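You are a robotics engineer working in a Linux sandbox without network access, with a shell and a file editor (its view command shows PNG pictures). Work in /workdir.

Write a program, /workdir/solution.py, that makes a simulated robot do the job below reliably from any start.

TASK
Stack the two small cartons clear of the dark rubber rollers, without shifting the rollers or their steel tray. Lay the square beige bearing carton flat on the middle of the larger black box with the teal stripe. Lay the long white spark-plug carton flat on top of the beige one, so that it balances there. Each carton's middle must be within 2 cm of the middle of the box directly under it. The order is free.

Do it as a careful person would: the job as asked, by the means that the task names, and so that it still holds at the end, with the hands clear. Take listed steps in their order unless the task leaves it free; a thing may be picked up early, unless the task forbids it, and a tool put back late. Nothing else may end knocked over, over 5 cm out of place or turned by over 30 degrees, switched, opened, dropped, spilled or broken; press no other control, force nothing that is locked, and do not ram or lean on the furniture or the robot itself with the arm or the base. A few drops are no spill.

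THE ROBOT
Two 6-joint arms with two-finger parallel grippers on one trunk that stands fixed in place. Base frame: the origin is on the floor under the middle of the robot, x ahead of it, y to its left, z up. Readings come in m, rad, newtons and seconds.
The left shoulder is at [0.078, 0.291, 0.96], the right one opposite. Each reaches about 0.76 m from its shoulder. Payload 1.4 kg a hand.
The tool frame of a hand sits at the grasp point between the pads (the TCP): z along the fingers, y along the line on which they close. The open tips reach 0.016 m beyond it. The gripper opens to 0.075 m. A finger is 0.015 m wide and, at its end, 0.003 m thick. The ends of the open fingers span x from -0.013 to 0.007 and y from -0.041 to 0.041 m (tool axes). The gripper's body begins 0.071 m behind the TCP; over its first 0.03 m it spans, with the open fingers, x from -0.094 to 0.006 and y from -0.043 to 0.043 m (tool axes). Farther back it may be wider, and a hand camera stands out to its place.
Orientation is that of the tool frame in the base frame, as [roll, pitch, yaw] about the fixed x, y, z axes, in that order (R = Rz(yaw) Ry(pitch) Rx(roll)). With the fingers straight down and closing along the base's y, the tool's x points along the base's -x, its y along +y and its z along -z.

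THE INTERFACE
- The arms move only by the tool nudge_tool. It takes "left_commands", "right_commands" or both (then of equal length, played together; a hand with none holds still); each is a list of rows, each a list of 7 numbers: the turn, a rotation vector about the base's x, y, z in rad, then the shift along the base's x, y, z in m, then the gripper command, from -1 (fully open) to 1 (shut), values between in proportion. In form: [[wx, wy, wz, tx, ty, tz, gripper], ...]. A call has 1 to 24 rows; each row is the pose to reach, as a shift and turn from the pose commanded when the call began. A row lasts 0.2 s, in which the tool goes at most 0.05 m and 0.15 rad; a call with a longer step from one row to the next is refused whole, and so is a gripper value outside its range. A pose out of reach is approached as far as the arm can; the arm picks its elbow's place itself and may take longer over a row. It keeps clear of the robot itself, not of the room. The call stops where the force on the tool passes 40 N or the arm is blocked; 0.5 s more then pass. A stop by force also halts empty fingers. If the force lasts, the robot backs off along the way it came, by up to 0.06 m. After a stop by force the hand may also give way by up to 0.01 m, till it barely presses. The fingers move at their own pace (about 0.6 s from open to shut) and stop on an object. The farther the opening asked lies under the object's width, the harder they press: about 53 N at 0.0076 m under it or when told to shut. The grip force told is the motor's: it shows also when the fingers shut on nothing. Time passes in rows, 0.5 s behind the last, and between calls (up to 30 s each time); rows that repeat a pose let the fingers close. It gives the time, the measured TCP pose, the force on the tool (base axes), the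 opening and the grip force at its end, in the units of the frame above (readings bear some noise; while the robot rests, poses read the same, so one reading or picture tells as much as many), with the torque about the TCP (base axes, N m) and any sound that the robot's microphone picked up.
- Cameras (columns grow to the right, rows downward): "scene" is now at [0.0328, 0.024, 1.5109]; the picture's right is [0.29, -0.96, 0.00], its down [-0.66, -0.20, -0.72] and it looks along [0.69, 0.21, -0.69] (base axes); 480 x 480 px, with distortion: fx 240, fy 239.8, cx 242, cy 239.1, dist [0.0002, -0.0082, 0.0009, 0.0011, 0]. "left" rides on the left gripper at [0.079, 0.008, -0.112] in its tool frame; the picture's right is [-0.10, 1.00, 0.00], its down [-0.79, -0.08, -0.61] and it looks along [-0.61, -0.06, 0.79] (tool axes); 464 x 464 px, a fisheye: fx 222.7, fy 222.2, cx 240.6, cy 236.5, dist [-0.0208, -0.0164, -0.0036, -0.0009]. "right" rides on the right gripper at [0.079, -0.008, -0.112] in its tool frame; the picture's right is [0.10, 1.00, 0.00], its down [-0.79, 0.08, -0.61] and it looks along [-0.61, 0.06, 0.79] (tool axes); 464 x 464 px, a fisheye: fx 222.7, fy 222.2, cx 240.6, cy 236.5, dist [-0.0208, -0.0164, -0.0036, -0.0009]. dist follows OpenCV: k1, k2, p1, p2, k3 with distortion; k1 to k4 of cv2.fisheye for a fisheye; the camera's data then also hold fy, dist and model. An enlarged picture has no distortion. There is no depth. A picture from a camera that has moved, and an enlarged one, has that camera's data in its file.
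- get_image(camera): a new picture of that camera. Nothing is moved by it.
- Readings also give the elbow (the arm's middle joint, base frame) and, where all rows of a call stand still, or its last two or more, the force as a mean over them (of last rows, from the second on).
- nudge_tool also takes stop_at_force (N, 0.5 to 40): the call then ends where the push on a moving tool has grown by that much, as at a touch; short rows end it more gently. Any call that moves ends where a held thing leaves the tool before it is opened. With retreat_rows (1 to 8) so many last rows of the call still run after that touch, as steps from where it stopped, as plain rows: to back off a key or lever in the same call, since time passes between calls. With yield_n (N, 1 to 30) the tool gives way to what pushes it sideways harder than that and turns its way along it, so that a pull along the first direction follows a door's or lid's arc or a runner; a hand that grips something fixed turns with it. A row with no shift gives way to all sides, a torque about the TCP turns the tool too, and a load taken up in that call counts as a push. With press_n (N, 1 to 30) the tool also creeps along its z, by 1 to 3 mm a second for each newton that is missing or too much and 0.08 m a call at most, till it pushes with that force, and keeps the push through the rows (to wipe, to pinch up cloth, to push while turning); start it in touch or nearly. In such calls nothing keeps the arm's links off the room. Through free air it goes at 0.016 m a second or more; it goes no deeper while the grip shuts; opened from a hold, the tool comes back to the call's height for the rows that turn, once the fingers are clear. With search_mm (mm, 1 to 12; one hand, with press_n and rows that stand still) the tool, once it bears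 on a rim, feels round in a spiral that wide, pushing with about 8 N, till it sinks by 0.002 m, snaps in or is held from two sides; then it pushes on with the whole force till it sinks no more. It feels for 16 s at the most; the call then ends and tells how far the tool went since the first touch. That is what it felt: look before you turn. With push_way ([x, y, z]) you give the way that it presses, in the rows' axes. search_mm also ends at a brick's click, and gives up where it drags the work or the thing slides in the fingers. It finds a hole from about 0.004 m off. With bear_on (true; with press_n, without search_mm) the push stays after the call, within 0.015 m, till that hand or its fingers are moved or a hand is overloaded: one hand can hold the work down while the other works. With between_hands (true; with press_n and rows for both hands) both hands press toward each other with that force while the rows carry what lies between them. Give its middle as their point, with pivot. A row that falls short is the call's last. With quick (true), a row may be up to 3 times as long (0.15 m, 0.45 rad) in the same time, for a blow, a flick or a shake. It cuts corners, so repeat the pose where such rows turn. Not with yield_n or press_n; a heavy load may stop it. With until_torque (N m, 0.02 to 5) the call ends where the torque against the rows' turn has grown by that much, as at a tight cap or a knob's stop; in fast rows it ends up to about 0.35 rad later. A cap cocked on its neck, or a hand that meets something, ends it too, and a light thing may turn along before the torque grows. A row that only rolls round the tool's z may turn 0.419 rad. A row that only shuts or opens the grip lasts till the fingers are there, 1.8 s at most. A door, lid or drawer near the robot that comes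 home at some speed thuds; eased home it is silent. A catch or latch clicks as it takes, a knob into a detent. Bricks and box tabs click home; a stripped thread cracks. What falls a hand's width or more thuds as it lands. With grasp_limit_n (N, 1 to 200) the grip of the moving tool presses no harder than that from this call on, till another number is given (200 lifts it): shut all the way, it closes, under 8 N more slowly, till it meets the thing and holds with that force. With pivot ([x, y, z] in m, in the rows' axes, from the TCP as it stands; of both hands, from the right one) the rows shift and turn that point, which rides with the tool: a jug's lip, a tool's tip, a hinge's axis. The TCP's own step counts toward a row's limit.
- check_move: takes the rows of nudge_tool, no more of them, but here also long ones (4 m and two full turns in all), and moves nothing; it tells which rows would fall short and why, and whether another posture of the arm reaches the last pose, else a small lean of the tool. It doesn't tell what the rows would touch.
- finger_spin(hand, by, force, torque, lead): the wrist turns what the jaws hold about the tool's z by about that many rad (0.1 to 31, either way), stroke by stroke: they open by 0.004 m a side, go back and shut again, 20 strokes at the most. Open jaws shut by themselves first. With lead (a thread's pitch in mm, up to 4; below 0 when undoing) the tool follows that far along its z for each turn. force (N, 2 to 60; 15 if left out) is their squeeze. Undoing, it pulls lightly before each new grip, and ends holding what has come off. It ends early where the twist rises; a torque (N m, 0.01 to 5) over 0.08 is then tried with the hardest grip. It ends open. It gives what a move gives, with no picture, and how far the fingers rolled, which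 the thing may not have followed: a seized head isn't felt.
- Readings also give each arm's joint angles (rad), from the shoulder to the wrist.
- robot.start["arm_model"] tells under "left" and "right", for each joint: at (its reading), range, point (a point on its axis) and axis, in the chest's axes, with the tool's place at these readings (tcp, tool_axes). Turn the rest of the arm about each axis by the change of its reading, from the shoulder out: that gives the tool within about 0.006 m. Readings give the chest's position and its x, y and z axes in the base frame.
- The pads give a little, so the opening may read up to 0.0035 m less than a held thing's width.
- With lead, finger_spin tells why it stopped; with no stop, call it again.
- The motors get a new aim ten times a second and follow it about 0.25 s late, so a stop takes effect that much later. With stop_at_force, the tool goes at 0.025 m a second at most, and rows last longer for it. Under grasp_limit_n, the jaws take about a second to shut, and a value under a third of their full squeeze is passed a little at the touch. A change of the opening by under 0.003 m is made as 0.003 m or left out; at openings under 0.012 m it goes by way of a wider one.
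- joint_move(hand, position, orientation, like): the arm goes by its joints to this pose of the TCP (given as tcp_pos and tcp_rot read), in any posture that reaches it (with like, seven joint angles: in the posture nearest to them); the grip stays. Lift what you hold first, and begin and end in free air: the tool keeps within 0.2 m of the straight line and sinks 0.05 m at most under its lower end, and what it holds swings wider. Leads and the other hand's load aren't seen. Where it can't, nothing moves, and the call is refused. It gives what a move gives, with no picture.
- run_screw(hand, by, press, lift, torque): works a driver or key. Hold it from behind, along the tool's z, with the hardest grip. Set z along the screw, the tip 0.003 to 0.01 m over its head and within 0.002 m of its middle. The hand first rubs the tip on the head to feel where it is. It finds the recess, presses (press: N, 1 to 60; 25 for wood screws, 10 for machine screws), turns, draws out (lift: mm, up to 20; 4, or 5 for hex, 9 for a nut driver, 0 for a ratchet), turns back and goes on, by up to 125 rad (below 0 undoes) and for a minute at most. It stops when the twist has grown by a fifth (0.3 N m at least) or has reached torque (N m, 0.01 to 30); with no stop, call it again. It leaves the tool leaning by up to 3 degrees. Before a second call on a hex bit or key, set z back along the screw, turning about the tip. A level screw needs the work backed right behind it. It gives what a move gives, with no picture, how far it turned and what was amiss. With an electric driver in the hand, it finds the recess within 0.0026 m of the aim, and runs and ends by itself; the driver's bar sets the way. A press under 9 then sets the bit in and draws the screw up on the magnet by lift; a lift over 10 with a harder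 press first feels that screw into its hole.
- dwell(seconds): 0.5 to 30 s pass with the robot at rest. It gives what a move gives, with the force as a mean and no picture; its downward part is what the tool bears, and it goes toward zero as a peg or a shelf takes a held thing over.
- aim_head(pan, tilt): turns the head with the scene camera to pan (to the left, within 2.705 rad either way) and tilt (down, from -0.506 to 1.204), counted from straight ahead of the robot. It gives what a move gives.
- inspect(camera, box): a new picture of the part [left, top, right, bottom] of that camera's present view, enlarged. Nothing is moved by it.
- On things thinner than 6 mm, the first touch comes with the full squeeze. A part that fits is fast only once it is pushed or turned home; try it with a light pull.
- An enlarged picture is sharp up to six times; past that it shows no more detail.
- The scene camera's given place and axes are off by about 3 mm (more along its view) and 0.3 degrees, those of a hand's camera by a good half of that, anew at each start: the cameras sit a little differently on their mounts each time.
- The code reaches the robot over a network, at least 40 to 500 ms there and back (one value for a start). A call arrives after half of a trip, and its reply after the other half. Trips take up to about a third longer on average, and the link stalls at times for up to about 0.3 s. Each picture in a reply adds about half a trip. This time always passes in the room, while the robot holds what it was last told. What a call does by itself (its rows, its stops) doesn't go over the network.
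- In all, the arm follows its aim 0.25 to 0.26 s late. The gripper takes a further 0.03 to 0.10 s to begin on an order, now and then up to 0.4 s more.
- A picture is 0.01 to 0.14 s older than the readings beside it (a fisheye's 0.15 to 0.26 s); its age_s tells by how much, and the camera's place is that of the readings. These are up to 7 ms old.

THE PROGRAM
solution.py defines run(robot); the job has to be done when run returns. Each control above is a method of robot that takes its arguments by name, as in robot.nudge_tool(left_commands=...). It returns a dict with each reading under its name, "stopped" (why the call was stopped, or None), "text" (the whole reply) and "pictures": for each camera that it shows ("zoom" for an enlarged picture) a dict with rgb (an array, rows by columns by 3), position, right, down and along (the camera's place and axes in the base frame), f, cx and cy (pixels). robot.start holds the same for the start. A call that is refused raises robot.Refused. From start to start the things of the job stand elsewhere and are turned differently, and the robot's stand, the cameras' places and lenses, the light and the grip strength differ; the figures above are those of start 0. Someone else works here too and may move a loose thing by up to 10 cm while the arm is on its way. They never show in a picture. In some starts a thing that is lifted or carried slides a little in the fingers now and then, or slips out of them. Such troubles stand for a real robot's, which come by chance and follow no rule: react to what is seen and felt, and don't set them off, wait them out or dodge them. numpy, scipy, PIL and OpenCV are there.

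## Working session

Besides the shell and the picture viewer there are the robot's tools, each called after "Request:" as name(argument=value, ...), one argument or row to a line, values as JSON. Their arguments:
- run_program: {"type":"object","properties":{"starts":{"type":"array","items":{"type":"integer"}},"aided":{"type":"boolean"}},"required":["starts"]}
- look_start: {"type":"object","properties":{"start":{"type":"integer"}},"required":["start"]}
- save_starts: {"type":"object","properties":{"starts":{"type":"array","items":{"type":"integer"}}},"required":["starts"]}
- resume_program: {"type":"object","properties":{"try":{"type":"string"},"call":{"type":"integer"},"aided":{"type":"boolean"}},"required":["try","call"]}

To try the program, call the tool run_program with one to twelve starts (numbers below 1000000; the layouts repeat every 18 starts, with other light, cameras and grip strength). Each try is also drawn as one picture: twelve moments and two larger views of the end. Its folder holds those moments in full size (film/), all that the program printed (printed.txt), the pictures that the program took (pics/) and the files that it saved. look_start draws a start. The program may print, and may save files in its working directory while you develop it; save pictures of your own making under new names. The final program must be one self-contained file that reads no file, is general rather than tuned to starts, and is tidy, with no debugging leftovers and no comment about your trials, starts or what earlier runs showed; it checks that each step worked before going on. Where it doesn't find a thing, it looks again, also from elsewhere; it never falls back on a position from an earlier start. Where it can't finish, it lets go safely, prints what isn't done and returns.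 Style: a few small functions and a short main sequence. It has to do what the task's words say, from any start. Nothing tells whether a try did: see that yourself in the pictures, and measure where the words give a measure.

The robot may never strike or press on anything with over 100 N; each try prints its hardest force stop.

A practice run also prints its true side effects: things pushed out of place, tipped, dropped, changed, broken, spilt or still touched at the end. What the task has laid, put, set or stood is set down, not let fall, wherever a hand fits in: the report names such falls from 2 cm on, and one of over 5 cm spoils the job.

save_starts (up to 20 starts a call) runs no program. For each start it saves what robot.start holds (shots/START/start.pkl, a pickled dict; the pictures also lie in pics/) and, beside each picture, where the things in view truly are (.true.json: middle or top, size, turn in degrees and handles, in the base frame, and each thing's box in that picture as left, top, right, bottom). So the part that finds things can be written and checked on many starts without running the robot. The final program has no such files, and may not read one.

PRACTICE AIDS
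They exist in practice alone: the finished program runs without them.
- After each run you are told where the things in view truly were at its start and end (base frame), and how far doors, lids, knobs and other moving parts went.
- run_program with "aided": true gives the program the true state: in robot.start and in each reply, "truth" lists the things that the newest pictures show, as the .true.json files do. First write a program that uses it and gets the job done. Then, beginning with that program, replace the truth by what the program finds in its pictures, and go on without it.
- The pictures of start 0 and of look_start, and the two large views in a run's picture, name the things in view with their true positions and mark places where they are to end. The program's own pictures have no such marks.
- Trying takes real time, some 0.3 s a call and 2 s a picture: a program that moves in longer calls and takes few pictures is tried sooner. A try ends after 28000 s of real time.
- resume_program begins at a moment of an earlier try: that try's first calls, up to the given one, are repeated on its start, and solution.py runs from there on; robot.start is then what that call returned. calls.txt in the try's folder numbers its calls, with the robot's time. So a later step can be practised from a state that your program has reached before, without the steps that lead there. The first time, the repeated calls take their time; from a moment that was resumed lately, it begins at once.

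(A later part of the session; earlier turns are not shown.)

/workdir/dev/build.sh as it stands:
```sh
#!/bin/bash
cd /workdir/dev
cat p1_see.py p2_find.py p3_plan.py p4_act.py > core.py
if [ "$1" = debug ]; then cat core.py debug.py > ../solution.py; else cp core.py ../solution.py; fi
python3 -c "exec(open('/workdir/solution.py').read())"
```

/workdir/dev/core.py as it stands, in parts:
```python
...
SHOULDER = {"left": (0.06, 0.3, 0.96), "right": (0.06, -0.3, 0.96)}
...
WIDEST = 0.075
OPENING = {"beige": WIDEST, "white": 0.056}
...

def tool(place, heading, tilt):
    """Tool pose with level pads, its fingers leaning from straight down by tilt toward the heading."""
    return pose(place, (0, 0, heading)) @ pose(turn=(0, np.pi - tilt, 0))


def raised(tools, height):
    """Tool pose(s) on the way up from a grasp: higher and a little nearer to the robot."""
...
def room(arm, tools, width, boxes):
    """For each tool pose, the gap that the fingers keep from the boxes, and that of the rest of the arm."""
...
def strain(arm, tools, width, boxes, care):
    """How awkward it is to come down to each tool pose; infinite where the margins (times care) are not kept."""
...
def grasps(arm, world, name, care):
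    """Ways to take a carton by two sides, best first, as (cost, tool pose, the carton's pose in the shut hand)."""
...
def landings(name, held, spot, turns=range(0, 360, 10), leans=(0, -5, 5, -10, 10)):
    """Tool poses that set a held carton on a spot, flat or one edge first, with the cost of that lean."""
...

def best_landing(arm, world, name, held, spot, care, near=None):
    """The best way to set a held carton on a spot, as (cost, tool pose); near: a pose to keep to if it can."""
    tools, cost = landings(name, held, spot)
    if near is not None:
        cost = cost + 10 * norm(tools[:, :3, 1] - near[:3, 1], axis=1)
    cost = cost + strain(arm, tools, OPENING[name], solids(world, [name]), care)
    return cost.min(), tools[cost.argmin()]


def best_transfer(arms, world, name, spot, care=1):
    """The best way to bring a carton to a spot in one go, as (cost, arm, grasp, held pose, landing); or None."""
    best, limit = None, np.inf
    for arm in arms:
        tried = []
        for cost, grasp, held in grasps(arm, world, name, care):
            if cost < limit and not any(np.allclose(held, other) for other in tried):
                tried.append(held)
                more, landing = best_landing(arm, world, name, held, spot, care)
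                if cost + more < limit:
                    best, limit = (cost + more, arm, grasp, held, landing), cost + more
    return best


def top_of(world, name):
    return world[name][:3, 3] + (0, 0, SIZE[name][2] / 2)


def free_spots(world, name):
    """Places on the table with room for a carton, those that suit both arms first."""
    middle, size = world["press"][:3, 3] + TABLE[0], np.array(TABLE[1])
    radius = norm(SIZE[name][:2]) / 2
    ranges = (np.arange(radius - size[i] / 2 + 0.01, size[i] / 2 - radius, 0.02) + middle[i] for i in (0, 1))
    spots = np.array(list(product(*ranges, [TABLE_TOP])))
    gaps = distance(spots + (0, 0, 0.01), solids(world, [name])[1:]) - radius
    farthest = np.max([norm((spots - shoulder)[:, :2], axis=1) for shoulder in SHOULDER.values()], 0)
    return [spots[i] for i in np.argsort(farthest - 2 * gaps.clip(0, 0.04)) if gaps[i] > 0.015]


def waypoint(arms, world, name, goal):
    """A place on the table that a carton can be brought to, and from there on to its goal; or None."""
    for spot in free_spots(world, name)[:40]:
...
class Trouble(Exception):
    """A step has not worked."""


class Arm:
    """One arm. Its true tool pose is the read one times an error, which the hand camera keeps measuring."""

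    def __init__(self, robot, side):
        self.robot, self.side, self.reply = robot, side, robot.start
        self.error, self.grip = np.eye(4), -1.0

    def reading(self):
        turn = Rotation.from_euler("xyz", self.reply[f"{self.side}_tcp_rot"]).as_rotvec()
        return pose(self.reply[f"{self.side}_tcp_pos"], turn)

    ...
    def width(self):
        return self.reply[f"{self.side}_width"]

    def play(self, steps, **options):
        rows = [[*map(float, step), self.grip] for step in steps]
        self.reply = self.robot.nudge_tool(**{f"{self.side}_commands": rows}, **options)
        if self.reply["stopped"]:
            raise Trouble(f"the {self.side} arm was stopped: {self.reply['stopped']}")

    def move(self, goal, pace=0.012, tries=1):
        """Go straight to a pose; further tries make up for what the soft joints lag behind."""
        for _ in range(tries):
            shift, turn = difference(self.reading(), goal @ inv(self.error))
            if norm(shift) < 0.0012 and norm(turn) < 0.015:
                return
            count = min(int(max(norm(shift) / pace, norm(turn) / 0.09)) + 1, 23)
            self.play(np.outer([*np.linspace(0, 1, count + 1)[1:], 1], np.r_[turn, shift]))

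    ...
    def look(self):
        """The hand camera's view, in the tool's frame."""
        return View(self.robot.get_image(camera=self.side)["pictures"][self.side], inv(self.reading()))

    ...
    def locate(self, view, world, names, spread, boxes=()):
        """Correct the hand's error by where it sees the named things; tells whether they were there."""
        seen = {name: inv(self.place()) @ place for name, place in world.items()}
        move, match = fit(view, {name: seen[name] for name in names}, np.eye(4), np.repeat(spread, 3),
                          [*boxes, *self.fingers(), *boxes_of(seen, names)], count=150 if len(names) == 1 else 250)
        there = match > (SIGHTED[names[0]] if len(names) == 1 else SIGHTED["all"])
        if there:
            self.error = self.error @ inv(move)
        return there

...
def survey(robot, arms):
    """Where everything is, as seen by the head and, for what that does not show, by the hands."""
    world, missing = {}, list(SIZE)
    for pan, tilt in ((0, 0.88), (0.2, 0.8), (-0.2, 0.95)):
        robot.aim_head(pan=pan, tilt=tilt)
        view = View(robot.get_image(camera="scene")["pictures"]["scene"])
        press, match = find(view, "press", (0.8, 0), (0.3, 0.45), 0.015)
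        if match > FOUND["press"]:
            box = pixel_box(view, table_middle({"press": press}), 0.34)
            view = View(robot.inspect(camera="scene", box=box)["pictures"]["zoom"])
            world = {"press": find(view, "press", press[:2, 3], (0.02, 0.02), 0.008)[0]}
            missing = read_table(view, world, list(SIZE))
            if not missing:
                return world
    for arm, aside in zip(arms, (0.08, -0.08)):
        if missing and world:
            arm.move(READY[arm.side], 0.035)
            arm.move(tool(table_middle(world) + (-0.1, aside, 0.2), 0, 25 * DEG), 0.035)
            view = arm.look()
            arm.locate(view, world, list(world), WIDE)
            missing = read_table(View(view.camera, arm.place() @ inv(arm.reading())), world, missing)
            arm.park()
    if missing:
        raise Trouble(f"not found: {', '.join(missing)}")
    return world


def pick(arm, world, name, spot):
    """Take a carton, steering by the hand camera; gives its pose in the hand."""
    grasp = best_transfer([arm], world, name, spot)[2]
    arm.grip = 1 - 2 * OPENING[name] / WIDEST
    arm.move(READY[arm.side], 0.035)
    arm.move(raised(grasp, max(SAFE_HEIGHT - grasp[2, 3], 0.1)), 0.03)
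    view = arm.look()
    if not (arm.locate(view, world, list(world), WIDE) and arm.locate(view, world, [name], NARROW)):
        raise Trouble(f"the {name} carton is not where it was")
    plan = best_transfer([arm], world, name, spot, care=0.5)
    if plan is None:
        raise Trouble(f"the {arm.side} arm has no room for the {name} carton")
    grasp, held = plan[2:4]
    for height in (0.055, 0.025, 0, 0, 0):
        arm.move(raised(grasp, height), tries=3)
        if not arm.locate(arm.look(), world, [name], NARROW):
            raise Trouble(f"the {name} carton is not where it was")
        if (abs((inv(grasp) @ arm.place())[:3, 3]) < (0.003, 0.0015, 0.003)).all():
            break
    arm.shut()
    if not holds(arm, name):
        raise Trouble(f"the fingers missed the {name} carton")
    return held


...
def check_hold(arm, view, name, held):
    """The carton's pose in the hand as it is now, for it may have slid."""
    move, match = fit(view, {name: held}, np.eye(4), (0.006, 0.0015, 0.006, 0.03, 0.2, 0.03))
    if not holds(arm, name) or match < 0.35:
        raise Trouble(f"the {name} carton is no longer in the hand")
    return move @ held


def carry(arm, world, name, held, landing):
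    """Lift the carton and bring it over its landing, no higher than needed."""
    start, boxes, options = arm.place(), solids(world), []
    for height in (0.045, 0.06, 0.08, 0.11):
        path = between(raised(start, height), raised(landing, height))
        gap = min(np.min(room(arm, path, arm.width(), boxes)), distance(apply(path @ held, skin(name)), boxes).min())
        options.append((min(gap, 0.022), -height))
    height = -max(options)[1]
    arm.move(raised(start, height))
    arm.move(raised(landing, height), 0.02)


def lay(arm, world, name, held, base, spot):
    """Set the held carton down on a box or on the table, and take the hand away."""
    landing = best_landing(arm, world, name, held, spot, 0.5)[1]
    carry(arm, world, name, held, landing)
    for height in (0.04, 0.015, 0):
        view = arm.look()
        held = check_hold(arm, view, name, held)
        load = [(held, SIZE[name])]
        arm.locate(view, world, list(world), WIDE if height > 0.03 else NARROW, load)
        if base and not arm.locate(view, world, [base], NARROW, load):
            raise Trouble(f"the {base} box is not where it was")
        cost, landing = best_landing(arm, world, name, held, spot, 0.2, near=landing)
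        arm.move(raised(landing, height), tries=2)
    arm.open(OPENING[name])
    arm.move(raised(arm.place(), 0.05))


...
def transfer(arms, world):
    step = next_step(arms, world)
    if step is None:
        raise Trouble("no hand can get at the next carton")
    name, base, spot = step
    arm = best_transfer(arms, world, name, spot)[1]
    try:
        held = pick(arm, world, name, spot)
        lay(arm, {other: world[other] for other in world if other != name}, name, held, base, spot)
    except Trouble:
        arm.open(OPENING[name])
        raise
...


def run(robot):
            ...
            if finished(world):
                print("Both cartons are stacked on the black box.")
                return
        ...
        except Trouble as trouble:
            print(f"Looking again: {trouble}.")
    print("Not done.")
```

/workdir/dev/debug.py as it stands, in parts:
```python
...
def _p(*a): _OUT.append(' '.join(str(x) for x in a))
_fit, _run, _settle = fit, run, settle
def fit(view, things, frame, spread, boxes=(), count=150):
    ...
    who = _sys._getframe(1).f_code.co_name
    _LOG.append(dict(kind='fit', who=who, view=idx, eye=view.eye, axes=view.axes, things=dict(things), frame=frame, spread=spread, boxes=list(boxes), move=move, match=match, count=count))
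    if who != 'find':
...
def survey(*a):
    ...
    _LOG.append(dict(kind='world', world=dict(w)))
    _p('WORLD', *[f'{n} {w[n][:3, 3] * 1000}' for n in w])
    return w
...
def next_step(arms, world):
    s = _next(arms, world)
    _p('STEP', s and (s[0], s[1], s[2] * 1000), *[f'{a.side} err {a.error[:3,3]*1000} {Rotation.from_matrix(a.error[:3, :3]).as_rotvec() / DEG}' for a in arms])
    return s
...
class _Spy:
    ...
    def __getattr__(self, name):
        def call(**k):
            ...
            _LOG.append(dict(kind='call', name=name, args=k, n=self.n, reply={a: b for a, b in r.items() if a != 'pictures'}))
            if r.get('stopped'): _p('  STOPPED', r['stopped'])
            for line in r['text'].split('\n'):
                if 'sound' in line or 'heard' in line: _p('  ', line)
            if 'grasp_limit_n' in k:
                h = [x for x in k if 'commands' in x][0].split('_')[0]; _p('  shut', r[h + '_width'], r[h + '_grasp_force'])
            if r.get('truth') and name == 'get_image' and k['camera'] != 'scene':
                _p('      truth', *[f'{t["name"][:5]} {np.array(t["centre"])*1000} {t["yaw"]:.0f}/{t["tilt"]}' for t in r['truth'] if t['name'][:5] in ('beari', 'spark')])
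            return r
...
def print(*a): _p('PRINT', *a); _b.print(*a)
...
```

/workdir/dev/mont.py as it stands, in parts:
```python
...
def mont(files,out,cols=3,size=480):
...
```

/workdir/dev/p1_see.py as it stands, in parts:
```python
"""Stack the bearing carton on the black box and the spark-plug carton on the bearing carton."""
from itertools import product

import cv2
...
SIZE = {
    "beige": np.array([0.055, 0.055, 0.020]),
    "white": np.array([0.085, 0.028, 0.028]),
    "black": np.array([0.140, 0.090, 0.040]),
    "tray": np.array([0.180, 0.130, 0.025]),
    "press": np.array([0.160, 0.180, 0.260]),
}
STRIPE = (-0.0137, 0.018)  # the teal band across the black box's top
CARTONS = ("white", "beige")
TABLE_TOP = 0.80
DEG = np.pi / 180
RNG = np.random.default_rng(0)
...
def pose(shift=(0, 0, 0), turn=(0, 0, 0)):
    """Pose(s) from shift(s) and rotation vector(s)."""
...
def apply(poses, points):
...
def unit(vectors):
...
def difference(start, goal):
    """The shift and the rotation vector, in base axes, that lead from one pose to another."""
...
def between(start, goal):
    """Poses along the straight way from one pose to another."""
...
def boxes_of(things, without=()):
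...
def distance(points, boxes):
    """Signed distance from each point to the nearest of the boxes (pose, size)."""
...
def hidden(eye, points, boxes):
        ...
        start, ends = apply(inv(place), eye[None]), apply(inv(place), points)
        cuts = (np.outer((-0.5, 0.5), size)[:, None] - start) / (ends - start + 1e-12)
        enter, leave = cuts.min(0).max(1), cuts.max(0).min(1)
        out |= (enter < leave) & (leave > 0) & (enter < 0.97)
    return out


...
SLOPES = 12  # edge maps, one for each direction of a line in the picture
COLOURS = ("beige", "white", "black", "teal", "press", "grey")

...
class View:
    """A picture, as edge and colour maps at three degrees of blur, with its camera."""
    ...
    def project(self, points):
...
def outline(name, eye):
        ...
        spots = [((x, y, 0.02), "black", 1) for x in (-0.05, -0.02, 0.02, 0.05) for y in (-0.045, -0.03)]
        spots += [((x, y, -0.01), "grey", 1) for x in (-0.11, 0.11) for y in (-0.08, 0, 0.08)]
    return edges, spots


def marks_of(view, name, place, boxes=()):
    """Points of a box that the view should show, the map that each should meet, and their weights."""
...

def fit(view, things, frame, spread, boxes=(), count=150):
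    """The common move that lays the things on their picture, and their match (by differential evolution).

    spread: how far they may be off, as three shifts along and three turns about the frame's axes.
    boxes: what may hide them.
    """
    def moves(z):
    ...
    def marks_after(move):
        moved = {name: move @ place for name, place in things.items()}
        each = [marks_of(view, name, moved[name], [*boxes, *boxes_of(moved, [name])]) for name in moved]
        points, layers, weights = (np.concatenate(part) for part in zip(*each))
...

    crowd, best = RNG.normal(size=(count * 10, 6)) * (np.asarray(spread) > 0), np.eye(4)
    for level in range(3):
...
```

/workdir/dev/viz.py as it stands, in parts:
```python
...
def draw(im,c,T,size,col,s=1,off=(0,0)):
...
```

```bash
cd /workdir/dev; mkdir -p old; cp p*.py old/; python3 - <<'E'
import re
s=open('p1_see.py').read()
s=s.replace('''from itertools import product
''','''from collections import namedtuple
from itertools import product
''')
s=s.replace('''    "press": np.array([0.160, 0.180, 0.260]),
''','''    "press": np.array([0.160, 0.180, 0.260]),
    "table": np.array([0.500, 0.600, 0.030]),
''')
s=s.replace('"teal", "press", "grey")','"teal", "press", "table")').replace('-0.01), "grey", 1)','-0.01), "table", 1)')
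open('p1_see.py','w').write(s)
E
cat > p2_find.py <<'E'


def find(view, name, middle, reach, boxes=()):
    """Search all turns and a grid of places round the middle for a box; gives its pose and match."""
    height = TABLE_TOP + (0.04 if name in CARTONS else SIZE[name][2] / 2)
    tile = pose(list(product(np.arange(-7, 8) * 0.008, np.arange(-7, 8) * 0.008, [0])))
    xs, ys = (np.arange(0.06 - r, r, 0.12) + m for m, r in zip(middle, reach))
    seeds = []
    for x, y, turn in product(xs, ys, range(0, {"press": 1, "beige": 90, "white": 180}.get(name, 360), 15)):
        place = pose((x, y, height), (0, 0, turn * DEG))
        scores = view.match(0, marks_of(view, name, place), tile)
        seeds.append((scores.max(), tile[scores.argmax()] @ place))
    found = []
    for _, place in sorted(seeds, key=lambda seed: -seed[0])[:5]:
        frame = pose(place[:3, 3])
        if name in CARTONS:
            frame[:3, :3] = view.axes
        move, match = fit(view, {name: place}, frame, ALONG_SIGHT if name in CARTONS else ON_LEVEL, boxes)
        found.append((move @ place, match))
    return max(found, key=lambda one: one[1])


# ---------------------------------------------------------------- the workplace

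ON_LEVEL = (0.008, 0.008, 0, 0, 0, 0.15)  # spreads for fit: a box that stands on a known level
ALONG_SIGHT = (0.007, 0.007, 0.025, 0.15, 0.15, 0.15)  # a carton that may lie anyhow
FOUND = {"press": 0.45, "tray": 0.42, "black": 0.42, "beige": 0.45, "white": 0.55}  # least matches
# Fixed parts of the workplace, counted from the middle of the green press.
TABLE = (-0.114, -0.122, -0.145)
FIXTURES = (
    ((-0.185, 0.54, 0.07), (0.53, 0.60, 0.52)),  # blast cabinet
    ((-0.47, 0.34, 0.005), (0.04, 0.06, 0.08)),  # its valve
    ((-0.105, -0.065, 0.02), (0.04, 0.02, 0.12)),  # handle of the press
    ((-0.02, -0.34, -0.05), (0.26, 0.17, 0.16)),  # corner with the jug
)
ROLLERS = ((0, 0, 0.007), (0.12, 0.107, 0.033))  # counted from the middle of the tray


def solids(world, without=()):
    """All that the hands have to keep clear of, as boxes."""
    fixed = [(pose(world["press"][:3, 3] + middle), size) for middle, size in FIXTURES]
    return [*fixed, (world["tray"] @ pose(ROLLERS[0]), ROLLERS[1]), *boxes_of(world, without)]


def work_middle(press):
    """The middle of the table's front part, where the work lies."""
    return np.r_[press[:2, 3] + TABLE[:2] - (0.08, 0), TABLE_TOP]


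def skin(name):
    """Points all over a box, in its frame."""
    return np.array([p for p in product(np.linspace(-1, 1, 5), repeat=3) if max(map(abs, p)) == 1]) * SIZE[name] / 2


def lean(place):
    return np.arccos(min(abs(place[2, 2]), 1))


def levelled(place, middle):
    return pose(middle, (0, 0, np.arctan2(place[1, 0], place[0, 0])))


def settle(view, world, name, place, match, boxes):
    """One picture tells distance badly, so slide a carton along the line of sight till it rests on something.

    It is taken to lie flat where that fits the picture about as well.
    """
    sight, around, half = unit(place[:3, 3] - view.eye), solids(world, [name]), SIZE[name][2] / 2
    slides = np.linspace(-0.04, 0.04, 81)
    places = pose(np.outer(slides, sight)) @ place
    gaps = distance(apply(places, skin(name)), around).min(1)
    options = [(places[np.argmin(abs(gaps) + 0.05 * abs(slides))], match - 0.06)]
    for support, size in around:
        slide = (support[2, 3] + size[2] / 2 + half - place[2, 3]) / sight[2]
        flat = levelled(place, place[:3, 3] + slide * sight)
        if abs(slide) < 0.07 and abs(distance(flat[:3, 3], around) - half) < 0.002:
            move, flat_match = fit(view, {name: flat}, flat, np.array(ON_LEVEL) / 2, boxes)
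            options.append((move @ flat, flat_match))
    return max(options, key=lambda option: option[1])[0]


def read_table(view, world):
    """Look in a view for the things that the world still lacks, and put those that are found into it."""
    seen, found = {}, {}
    for name in ("white", "beige", "black", "tray"):
        if name not in world:
            place, match = find(view, name, work_middle(world["press"]), (0.18, 0.3), boxes_of(seen))
            if match > FOUND[name]:
                found[name], seen[name] = (place, match, boxes_of(seen)), place
    for name in reversed(found):
        if name not in CARTONS:
            world[name] = seen[name]
        elif "tray" in world and "black" in world:
            world[name] = settle(view, world, name, *found[name])


def pixel_box(view, middle, radius):
    u, v = view.project(middle)
    half = min(view.camera["f"] * radius / norm(middle - view.eye), u, v, view.width - u, view.height - v)
    return [round(float(side)) for side in (u - half, v - half, u + half, v + half)]


def rests_on(world, name, within):
    """Whether a carton lies flat on top of its base, within that distance of the middle."""
    offset = (world[name] - world[BASE[name]])[:3, 3]
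    gap = offset[2] - (SIZE[name][2] + SIZE[BASE[name]][2]) / 2
    return norm(offset[:2]) < within and abs(gap) < 0.006 and lean(world[name]) < 8 * DEG
E
python3 - <<'E'
s=open('/workdir/dev/p1_see.py').read()
s=s.replace('''CARTONS = ("white", "beige")
''','''BASE = {"beige": "black", "white": "beige"}  # what each carton is to lie on
CARTONS = tuple(BASE)
''')
open('/workdir/dev/p1_see.py','w').write(s)
s=open('/workdir/dev/p3_plan.py').read()
i=s.index('def best_landing')
s=s[:i]+'''def best_landing(arm, world, name, held, spot, care, near=None):
    """The best way to set a held carton on a spot, as (cost, tool pose); near: a pose to keep to if it can."""
    tools, cost = landings(name, held, spot)
    if near is not None:
        cost = cost + 10 * norm(tools[:, :3, 1] - near[:3, 1], axis=1)
    cost = cost + strain(arm, tools, OPENING[name], solids(world, [name]), care)
    return cost.min(), tools[cost.argmin()]


def best_transfer(arms, world, name, spot, care=1):
    """The best Plan to bring a carton to a spot in one go; None if there is none."""
    best, limit = None, np.inf
    for arm in arms:
        tried = []
        for cost, grasp, held in grasps(arm, world, name, care):
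            if cost < limit and not any(np.allclose(held, other) for other in tried):
                tried.append(held)
                more, landing = best_landing(arm, world, name, held, spot, care)
                if cost + more < limit:
                    best, limit = Plan(arm, name, spot, grasp, held, landing), cost + more
    return best


def top_of(world, name):
    return world[name][:3, 3] + (0, 0, SIZE[name][2] / 2)


def free_spots(world, name):
    """Places on the table with room for a carton, those that suit both arms first."""
    radius = norm(SIZE[name][:2]) / 2
    ranges = (np.arange(radius + 0.01 - half, half - radius, 0.02) for half in SIZE["table"][:2] / 2)
    spots = top_of(world, "table") + np.array(list(product(*ranges, [0])))
    gaps = distance(spots + (0, 0, 0.01), solids(world, [name, "table"])) - radius
    farthest = np.max([norm((spots - shoulder)[:, :2], axis=1) for shoulder in SHOULDER.values()], 0)
    return [spots[i] for i in np.argsort(farthest - 2 * gaps.clip(0, 0.04)) if gaps[i] > 0.015]


def set_aside(arms, world, name, goal):
    """A Plan that brings a carton to a place on the table from which it can go on to its goal; or None."""
    for spot in free_spots(world, name)[:40]:
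        plan = best_transfer(arms, world, name, spot)
        if plan:
            after = levelled(plan.landing @ plan.held, spot + (0, 0, SIZE[name][2] / 2))
            if best_transfer(arms, {**world, name: after}, name, goal):
                return plan
    return None


def next_step(arms, world):
    """What to move next, as (Plan or None, the box that it is laid on)."""
    name = "white" if rests_on(world, "beige", 0.012) else "beige"
    goal = top_of(world, BASE[name])
    if name == "beige":
        in_the_way = world["white"][2, 3] > TABLE_TOP + 0.03 and any(
            norm((world["white"] - world[other])[:2, 3]) < reach for other, reach in (("beige", 0.05), ("black", 0.09)))
        if in_the_way or not any(grasps(arm, world, name, 1) for arm in arms):
            return set_aside(arms, world, "white", goal + (0, 0, SIZE["beige"][2])), "table"
    plan = best_transfer(arms, world, name, goal)
    return (plan, BASE[name]) if plan else (set_aside(arms, world, name, goal), "table")
'''
s=s.replace('''0.016)}


def tool''','''0.016)}

# grasp and landing are poses of the tool; held is the carton's pose in the tool frame.
Plan = namedtuple("Plan", "arm name spot grasp held landing")


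def tool''')
open('/workdir/dev/p3_plan.py','w').write(s)
E
cat > p4_act.py <<'E'


# ---------------------------------------------------------------- acting

PARK = {"left": tool((0.20, 0.27, 1.0), 0, 0), "right": tool((0.22, -0.33, 1.0), 0, 0)}
READY = {"left": tool((0.33, 0.13, 1.0), -0.25, 0.5), "right": tool((0.33, -0.17, 1.0), 0.25, 0.5)}
SAFE_HEIGHT = TABLE_TOP + 0.16
GRIP_FORCE, TOUCH_FORCE = 12, 4
WIDE, NARROW = (0.010, 0.06), (0.005, 0.025)  # how far a hand may be off (shift, turn): at first, and once measured
SIGHTED = {"all": 0.3, "black": 0.42, "beige": 0.42, "white": 0.42, "held": 0.4}  # least matches in a hand's view
ATTEMPTS = 9


class Trouble(Exception):
    """A step has not worked."""


class Arm:
    """One arm. Its true tool pose is the read one times an error, which the hand camera keeps measuring."""

    def __init__(self, robot, side):
        self.robot, self.side, self.reply = robot, side, robot.start
        self.error, self.grip, self.load = np.eye(4), -1.0, {}

    def reading(self):
        turn = Rotation.from_euler("xyz", self.reply[f"{self.side}_tcp_rot"]).as_rotvec()
        return pose(self.reply[f"{self.side}_tcp_pos"], turn)

    def place(self):
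        return self.reading() @ self.error

    def width(self):
        return self.reply[f"{self.side}_width"]

    def holds(self, name):
        return self.grip > 0.9 and -0.005 < self.width() - SIZE[name][1] < 0.004

    def play(self, steps, **options):
        """Run rows of turns and shifts; gives why they were stopped, if they were."""
        rows = [[*map(float, step), self.grip] for step in steps]
        self.reply = self.robot.nudge_tool(**{f"{self.side}_commands": rows}, **options)
        return self.reply["stopped"]

    def move(self, goal, pace=0.012, tries=1):
        """Go straight to a pose; further tries make up for what the soft joints lag behind."""
        for _ in range(tries):
            shift, turn = difference(self.reading(), goal @ inv(self.error))
            if norm(shift) < 0.0012 and norm(turn) < 0.015:
                return
            count = min(int(max(norm(shift) / pace, norm(turn) / 0.09)) + 1, 23)
            if self.play(np.outer([*np.linspace(0, 1, count + 1)[1:], 1], np.r_[turn, shift])):
                raise Trouble(f"the {self.side} arm was stopped: {self.reply['stopped']}")

    def sink(self, depth):
        """Go down slowly, by that much at most, until the load bears on something."""
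        return self.play(np.outer(np.linspace(0, depth, 13)[1:], (0, 0, 0, 0, 0, -1)), stop_at_force=TOUCH_FORCE)

    def open(self, width):
        self.grip, self.load = 1 - 2 * width / WIDEST, {}
        self.play(np.zeros((2, 6)))

    def shut(self):
        self.grip = 1.0
        self.play(np.zeros((4, 6)), grasp_limit_n=GRIP_FORCE)

    def look(self):
        """The hand camera's view, in the tool's frame."""
        return View(self.robot.get_image(camera=self.side)["pictures"][self.side], inv(self.reading()))

    def locate(self, view, world, names, spread):
        """Correct the hand's error by where it sees the named things; tells whether they were there."""
        seen = {name: inv(self.place()) @ place for name, place in world.items()}
        fingers = [(pose((-0.04, y * (self.width() / 2 + 0.0125), -0.03)), (0.095, 0.025, 0.09)) for y in (-1, 1)]
        move, match = fit(view, {name: seen[name] for name in names}, np.eye(4), np.repeat(spread, 3),
                          fingers + boxes_of(self.load) + boxes_of(seen, names), 150 if len(names) == 1 else 250)
        there = match > SIGHTED[names[0] if len(names) == 1 else "all"]
        if there:
            self.error = self.error @ inv(move)
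        return there

    def park(self):
        """Take the hand out of the head's view. What it still holds is first lowered on to whatever is below."""
        if any(map(self.holds, self.load)):
            self.sink(0.12)
        if self.grip > 0.9:
            self.open(OPENING["beige" if self.width() > 0.04 else "white"])
        if self.place()[0, 3] > READY[self.side][0, 3]:
            self.move(raised(self.place(), max(SAFE_HEIGHT - self.place()[2, 3], 0.0)), 0.025)
            self.move(READY[self.side], 0.035)
        if norm(difference(self.reading(), PARK[self.side])[0]) > 0.03:
            self.move(PARK[self.side] @ self.error, 0.035)


def head_survey(robot, pan, tilt):
    """What the head camera finds on the table."""
    robot.aim_head(pan=pan, tilt=tilt)
    view = View(robot.get_image(camera="scene")["pictures"]["scene"])
    press, match = find(view, "press", (0.8, 0), (0.3, 0.42))
    if match < FOUND["press"]:
        return {}
    view = View(robot.inspect(camera="scene", box=pixel_box(view, work_middle(press), 0.34))["pictures"]["zoom"])
    press = find(view, "press", press[:2, 3], (0.06, 0.06))[0]
    world = {"press": press, "table": pose(press[:3, 3] + TABLE)}
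    read_table(view, world)
    return world


def survey(robot, arms):
    """Where everything is, as seen by the head and, for what that does not show, by the hands."""
    world = {}
    for pan, tilt in ((0, 0.88), (0.2, 0.8), (-0.2, 0.95)):
        if len(world) < len(SIZE):
            world = max(world, head_survey(robot, pan, tilt), key=len)
    for arm, aside in zip(arms, (0.08, -0.08)):
        if 0 < len(world) < len(SIZE):
            arm.move(READY[arm.side], 0.035)
            arm.move(tool(work_middle(world["press"]) + (-0.1, aside, 0.2), 0, 25 * DEG), 0.035)
            view = arm.look()
            if arm.locate(view, world, list(world), WIDE):
                read_table(View(view.camera, arm.place() @ inv(arm.reading())), world)
            arm.park()
    if len(world) < len(SIZE):
        raise Trouble("not found: " + ", ".join(name for name in SIZE if name not in world))
    return world


def pick(plan, world):
    """Take a carton, steering by the hand camera."""
    arm, name = plan.arm, plan.name
    arm.grip = 1 - 2 * OPENING[name] / WIDEST
    arm.move(READY[arm.side], 0.035)
    arm.move(raised(plan.grasp, max(SAFE_HEIGHT - plan.grasp[2, 3], 0.1)), 0.03)
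    view = arm.look()
    if not (arm.locate(view, world, list(world), WIDE) and arm.locate(view, world, [name], NARROW)):
        raise Trouble(f"the {name} carton is not where it was")
    plan = best_transfer([arm], world, name, plan.spot, care=0.5)
    if plan is None:
        raise Trouble(f"the {arm.side} arm has no room for the {name} carton")
    for height in (0.055, 0.025, 0, 0, 0):
        arm.move(raised(plan.grasp, height), tries=3)
        if not arm.locate(arm.look(), world, [name], NARROW):
            raise Trouble(f"the {name} carton is not where it was")
        if (abs((inv(plan.grasp) @ arm.place())[:3, 3]) < (0.003, 0.0015, 0.003)).all():
            break
    arm.shut()
    if not arm.holds(name):
        raise Trouble(f"the fingers missed the {name} carton")
    arm.load = {name: plan.held}


def check_hold(arm, view, name):
    """Make sure that the carton is still in the hand, and measure how it has slid there."""
    if not arm.holds(name):
        raise Trouble(f"the {name} carton is no longer in the hand")
    move, match = fit(view, arm.load, np.eye(4), (0.006, 0.0015, 0.006, 0.03, 0.2, 0.03))
    if match > SIGHTED["held"]:
        arm.load[name] = move @ arm.load[name]


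def carry(arm, world, name, landing):
    """Lift the carton and bring it over its landing, no higher than needed."""
    start, boxes, options = arm.place(), solids(world), []
    for height in (0.045, 0.06, 0.08, 0.11):
        path = between(raised(start, height), raised(landing, height))
        load = apply(path @ arm.load[name], skin(name))
        gap = min(np.min(room(arm, path, arm.width(), boxes)), distance(load, boxes).min())
        options.append((min(gap, 0.022), -height))
    height = -max(options)[1]
    arm.move(raised(start, height), tries=2)
    arm.move(raised(landing, height), 0.02)


def lay(arm, world, name, base, spot):
    """Set the held carton down on a spot of a box or of the table, and take the hand away."""
    def landing_for(care, near=None):
        cost, landing = best_landing(arm, world, name, arm.load[name], spot, care, near)
        if np.isinf(cost):
            raise Trouble(f"the {arm.side} arm has no room to lay the {name} carton")
        return landing

    landing = landing_for(0.5)
    carry(arm, world, name, landing)
    for height, spread in ((0.04, WIDE), (0.018, NARROW), (0.005, NARROW)):
        view = arm.look()
        check_hold(arm, view, name)
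        arm.locate(view, world, list(world), spread)
        if base != "table" and not arm.locate(view, world, [base], NARROW):
            raise Trouble(f"the {base} box is not where it was")
        landing = landing_for(0, landing)
        arm.move(raised(landing, height) if height > 0.01 else pose((0, 0, height)) @ landing, tries=2)
    arm.sink(0.02)
    arm.open(OPENING[name])
    arm.move(raised(arm.place(), 0.05))


def spare_spot(arm, world, name, base):
    """Where the held carton can be put down on the table, well away from a base that may have moved."""
    for spot in free_spots(world, name):
        clear = base == "table" or norm(spot - world[base][:3, 3]) > 0.22
        if clear and np.isfinite(best_landing(arm, world, name, arm.load[name], spot, 0.8)[0]):
            return spot
    raise Trouble(f"there is no place to put the {name} carton down")


def transfer(arms, world):
    """Move the carton whose turn it is. If it cannot be laid as planned, it is put on the table."""
    plan, base = next_step(arms, world)
    if plan is None:
        raise Trouble("no hand can get at the next carton")
    pick(plan, world)
    del world[plan.name]
    try:
        lay(plan.arm, world, plan.name, base, plan.spot)
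    except Trouble:
        if plan.arm.holds(plan.name):
            lay(plan.arm, world, plan.name, "table", spare_spot(plan.arm, world, plan.name, base))
        raise


def run(robot):
    arms, undone = [Arm(robot, "left"), Arm(robot, "right")], CARTONS
    for attempt in range(ATTEMPTS + 1):
        try:
            for arm in arms:
                arm.park()
            world = survey(robot, arms)
            undone = [name for name in CARTONS if not rests_on(world, name, 0.015)]
            if not undone or attempt == ATTEMPTS:
                break
            transfer(arms, world)
        except (Trouble, robot.Refused) as trouble:
            print(f"Looking again: {trouble}.")
    for name in undone:
        print(f"Not done: the {name} carton does not lie on the middle of the {BASE[name]} box.")
    if not undone:
        print("Both cartons are stacked on the black box.")
E
python3 - <<'E'
s=open('/workdir/dev/debug.py').read()
s=s.replace("""    _p('STEP', s and (s[0], s[1], s[2] * 1000),""","""    _p('STEP', s[0] and (s[0].arm.side, s[0].name, s[0].spot * 1000), s[1],""")
s=s.replace("""*[f'{n} {w[n][:3, 3] * 1000}' for n in w])""","""*[f'{n} {w[n][:3, 3] * 1000} {lean(w[n])/DEG:.0f}' for n in w if n != 'table'])""")
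s=s.replace("""            if r.get('stopped'): _p('  STOPPED', r['stopped'])
""","""            if r.get('stopped'): _p('  STOPPED', r['stopped'])
            if 'stop_at_force' in k:
                h = [x for x in k if 'commands' in x][0].split('_')[0]; _p('  sink', (np.array(r[h + '_tcp_pos']) - self.last[h + '_tcp_pos']) * 1000, 'F', np.array(self.last[h + '_force']), np.array(r[h + '_force']))
            if 'clock' in r: self.last = r
""")
s=s.replace("""t['name'][:5] in ('beari', 'spark')""","""t['name'][:5] in ('beari', 'spark', 'brake')""")
open('/workdir/dev/debug.py','w').write(s)
E
./build.sh debug; cat > /tmp/d.py <<'E'
import sys,time; sys.path.insert(0,'/workdir/dev')
from core import *
import pickle
np.set_printoptions(precision=1,suppress=True)
LOG,V=pickle.load(open('/workdir/runs/006_start0/log.pkl','rb'))
t=time.time(); print(find(View(V[0]), "press", (0.8, 0), (0.3, 0.42)), time.time()-t)
for i in (1,11,20,28):
  t=time.time()
  v=View(V[i]); press=find(v,'press',(.815,.09),(.06,.06))[0]; w={"press": press, "table": pose(press[:3, 3] + TABLE)}
  read_table(v,w)
  print(i,*[f'{n} {w[n][:3,3]*1000} {lean(w[n])/DEG:.0f}' for n in w],time.time()-t)
E
python3 /tmp/d.py
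```

```text
(array([[ 1. , -0. ,  0. ,  0.8],
       [ 0. ,  1. ,  0. ,  0.1],
       [ 0. ,  0. ,  1. ,  0.9],
       [ 0. ,  0. ,  0. ,  1. ]]), 0.5967000856464038) 0.6707093715667725
1 press [815.2  91.6 930. ] 0 table [701.2 -30.4 785. ] 0 tray [574.8 -37.  812.5] 0 black [586.8 177.8 820. ] 0 beige [648.6 -21.5 841.2] 19 white [541.  -40.1 850. ] 0 2.43485426902771
11 press [815.2  91.7 930. ] 0 table [701.2 -30.3 785. ] 0 tray [574.8 -37.2 812.5] 0 black [586.9 177.7 820. ] 0 beige [583.4 177.5 850. ] 0 white [541.  -40.1 850. ] 0 2.519092321395874
20 press [815.2  91.6 930. ] 0 table [701.2 -30.4 785. ] 0 tray [574.8 -37.2 812.5] 0 black [587.  177.8 820. ] 0 beige [581.  175.2 854.6] 11 white [580.4 180.2 878.6] 0 2.5275673866271973
28 press [815.2  91.7 930. ] 0 table [701.2 -30.3 785. ] 0 tray [574.8 -37.2 812.5] 0 black [586.8 177.7 820. ] 0 beige [583.4 177.2 850. ] 0 white [ 514.1 -185.4  814. ] 0 2.4300172328948975
```

```bash
cd /workdir/dev; cat > /tmp/d.py <<'E'
import sys,time; sys.path.insert(0,'/workdir/dev')
from core import *
import core
from viz import draw, mont
import pickle
np.set_printoptions(precision=1,suppress=True)
LOG,V=pickle.load(open('/workdir/runs/006_start0/log.pkl','rb'))
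v=View(V[20]); press=find(v,'press',(.815,.09),(.06,.06))[0]; w={"press": press, "table": pose(press[:3, 3] + TABLE)}
_f=core.fit; R=[]
def f(view,things,*a,**k):
    m,s=_f(view,things,*a,**k); n=list(things)[0]; P=m@things[n]; R.append((sys._getframe(1).f_code.co_name,n,P,s))
    if n in CARTONS: print(R[-1][0],n,things[n][:3,3]*1000,P[:3,3]*1000,Rotation.from_matrix(P[:3,:3]).as_euler('ZYX',degrees=True),round(s,2))
    return m,s
core.fit=f
read_table(v,w)
ims=[]
c=V[20]; u=v.project(np.array([.585,.178,.85])); off=(int(u[0])-50,int(u[1])-50)
def crop(Ps):
    im=cv2.resize(c['rgb'][off[1]:off[1]+100,off[0]:off[0]+100],None,fx=5,fy=5,interpolation=cv2.INTER_CUBIC)
    for n,P in Ps: draw(im,c,P,SIZE[n],(255,0,0),5,off)
    return im
ims=[crop([]),crop([(n,w[n]) for n in CARTONS]),crop([(n,P) for who,n,P,s in R if who=='settle' and n=='beige']),crop([('beige',pose((.5834,.1775,.85),(0,0,0)))])]
mont(ims,'/tmp/m.png',4,380)
E
python3 /tmp/d.py
```

```text
find white [613.2 193.6 840. ] [588.1 182.6 869.6] [-8.7  1.3 -0.9] 0.69
find white [613.2 193.6 840. ] [588.2 182.7 869.5] [171.3  -1.4   0.8] 0.69
find white [581.2 169.6 840. ] [591.3 174.4 825.6] [77.7  3.8  5.9] 0.41
find white [621.2 201.6 840. ] [589.8 183.3 867.7] [171.2  -1.    0.7] 0.69
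find white [581.2 169.6 840. ] [592.9 174.9 823.7] [78.1  3.4  6. ] 0.41
find beige [589.2 177.6 840. ] [605.4 182.8 825.2] [ 4.2 -5.3  7.5] 0.56
find beige [549.2 153.6 840. ] [556.8 160.2 829.9] [56.5  0.2 -7.8] 0.33
find beige [589.2 177.6 840. ] [604.9 182.9 826.5] [95.1 -9.7 -6. ] 0.58
find beige [541.2 145.6 840. ] [516.9 145.  874.2] [56.9 -0.8  0.9] 0.28
find beige [581.2 145.6 840. ] [590.8 151.6 836.1] [74.4 13.3 12. ] 0.25
settle beige [585.  176.5 850. ] [584.6 177.8 850. ] [90.  0.  0.] 0.37
settle white [578.6 179.5 880.4] [579.  179.6 880.4] [-8.5  0.   0. ] 0.64
```

View /tmp/m.png

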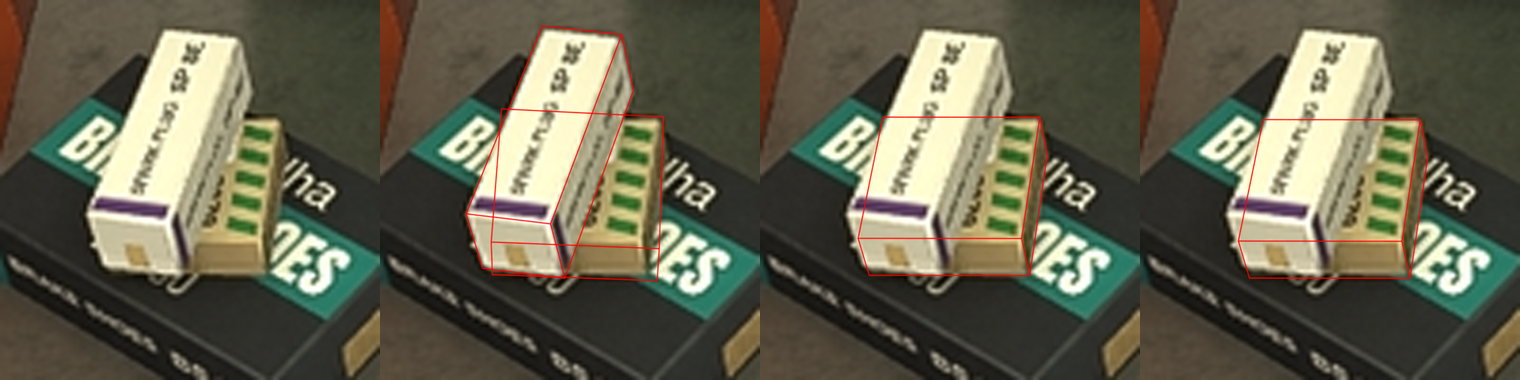

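```bash
cd /workdir/dev; python3 - <<'E'
s=open('p1_see.py').read()
s=s.replace('''        cuts = (np.outer((-0.5, 0.5), size)[:, None] - start) / (ends - start + 1e-12)
        enter, leave = cuts.min(0).max(1), cuts.max(0).min(1)
        out |= (enter < leave) & (leave > 0) & (enter < 0.97)''','''        cuts = (np.outer((-0.5, 0.5), np.asarray(size) - 0.003)[:, None] - start) / (ends - start + 1e-12)
        enter, leave = cuts.min(0).max(1), cuts.max(0).min(1)
        out |= (enter < leave) & (leave > 0) & (enter < 1)''')
s=s.replace('''def fit(view, things, frame, spread, boxes=(), count=150):
    """The common move that lays the things on their picture, and their match (by differential evolution).

    spread: how far they may be off, as three shifts along and three turns about the frame's axes.
    boxes: what may hide them.
    """''','''def fit(view, things, frame, spread, boxes=(), names=None):
    """The common move that lays the things on their picture, and their match (by differential evolution).

    spread: how far they may be off, as three shifts along and three turns about the frame's axes.
    boxes: what else may hide them.  names: the things that count, if not all do.
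    """''')
s=s.replace("*boxes_of(moved, [name])]) for name in moved]","*boxes_of(moved, [name])]) for name in names or things]")
s=s.replace('''    crowd, best = RNG.normal''','''    count = 250 if len(names or things) > 1 else 150
    crowd, best = RNG.normal''')
open('p1_see.py','w').write(s)
s=open('p4_act.py').read()
s=s.replace('''        move, match = fit(view, {name: seen[name] for name in names}, np.eye(4), np.repeat(spread, 3),
                          fingers + boxes_of(self.load) + boxes_of(seen, names), 150 if len(names) == 1 else 250)
''','''        move, match = fit(view, seen, np.eye(4), np.repeat(spread, 3), fingers + boxes_of(self.load), names)
''')
open('p4_act.py','w').write(s)
s=open('debug.py').read()
s=s.replace('''def fit(view, things, frame, spread, boxes=(), count=150):
    move, match = _fit(view, things, frame, spread, boxes, count)
''','''def fit(view, things, frame, spread, boxes=(), names=None):
    move, match = _fit(view, things, frame, spread, boxes, names)
    every, things = dict(things), {n: things[n] for n in names or things}
''').replace("match=match, count=count))","match=match, every=every))")
open('debug.py','w').write(s)
E
./build.sh debug; python3 /tmp/d.py | tail -7
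```

```text
find beige [589.2 177.6 840. ] [604.7 182.6 826.3] [ 4.1 -4.8  7.5] 0.52
find beige [549.2 153.6 840. ] [557.5 160.5 829. ] [56.6 -0.3 -7.7] 0.33
find beige [589.2 177.6 840. ] [605.6 182.8 825.1] [94.4 -7.2 -5.5] 0.52
find beige [541.2 145.6 840. ] [516.9 145.  874.2] [56.9 -0.8  0.9] 0.28
find beige [581.2 145.6 840. ] [588.5 162.  839.3] [90.3 -5.  14.1] 0.37
settle beige [584.5 176.1 850. ] [584.6 177.8 850. ] [90.  0.  0.] 0.44
settle white [579.9 179.9 879. ] [580.1 180.1 879. ] [-8.5  0.   0. ] 0.65
```

```bash
cd /workdir/dev; sed -i 's/match - 0.06)\]/match - 0.14)]/' p2_find.py; sed -i 's/"beige": 0.45, "white": 0.55}/"beige": 0.41, "white": 0.52}/' p2_find.py; ./build.sh debug
```

```text
(no output)
```

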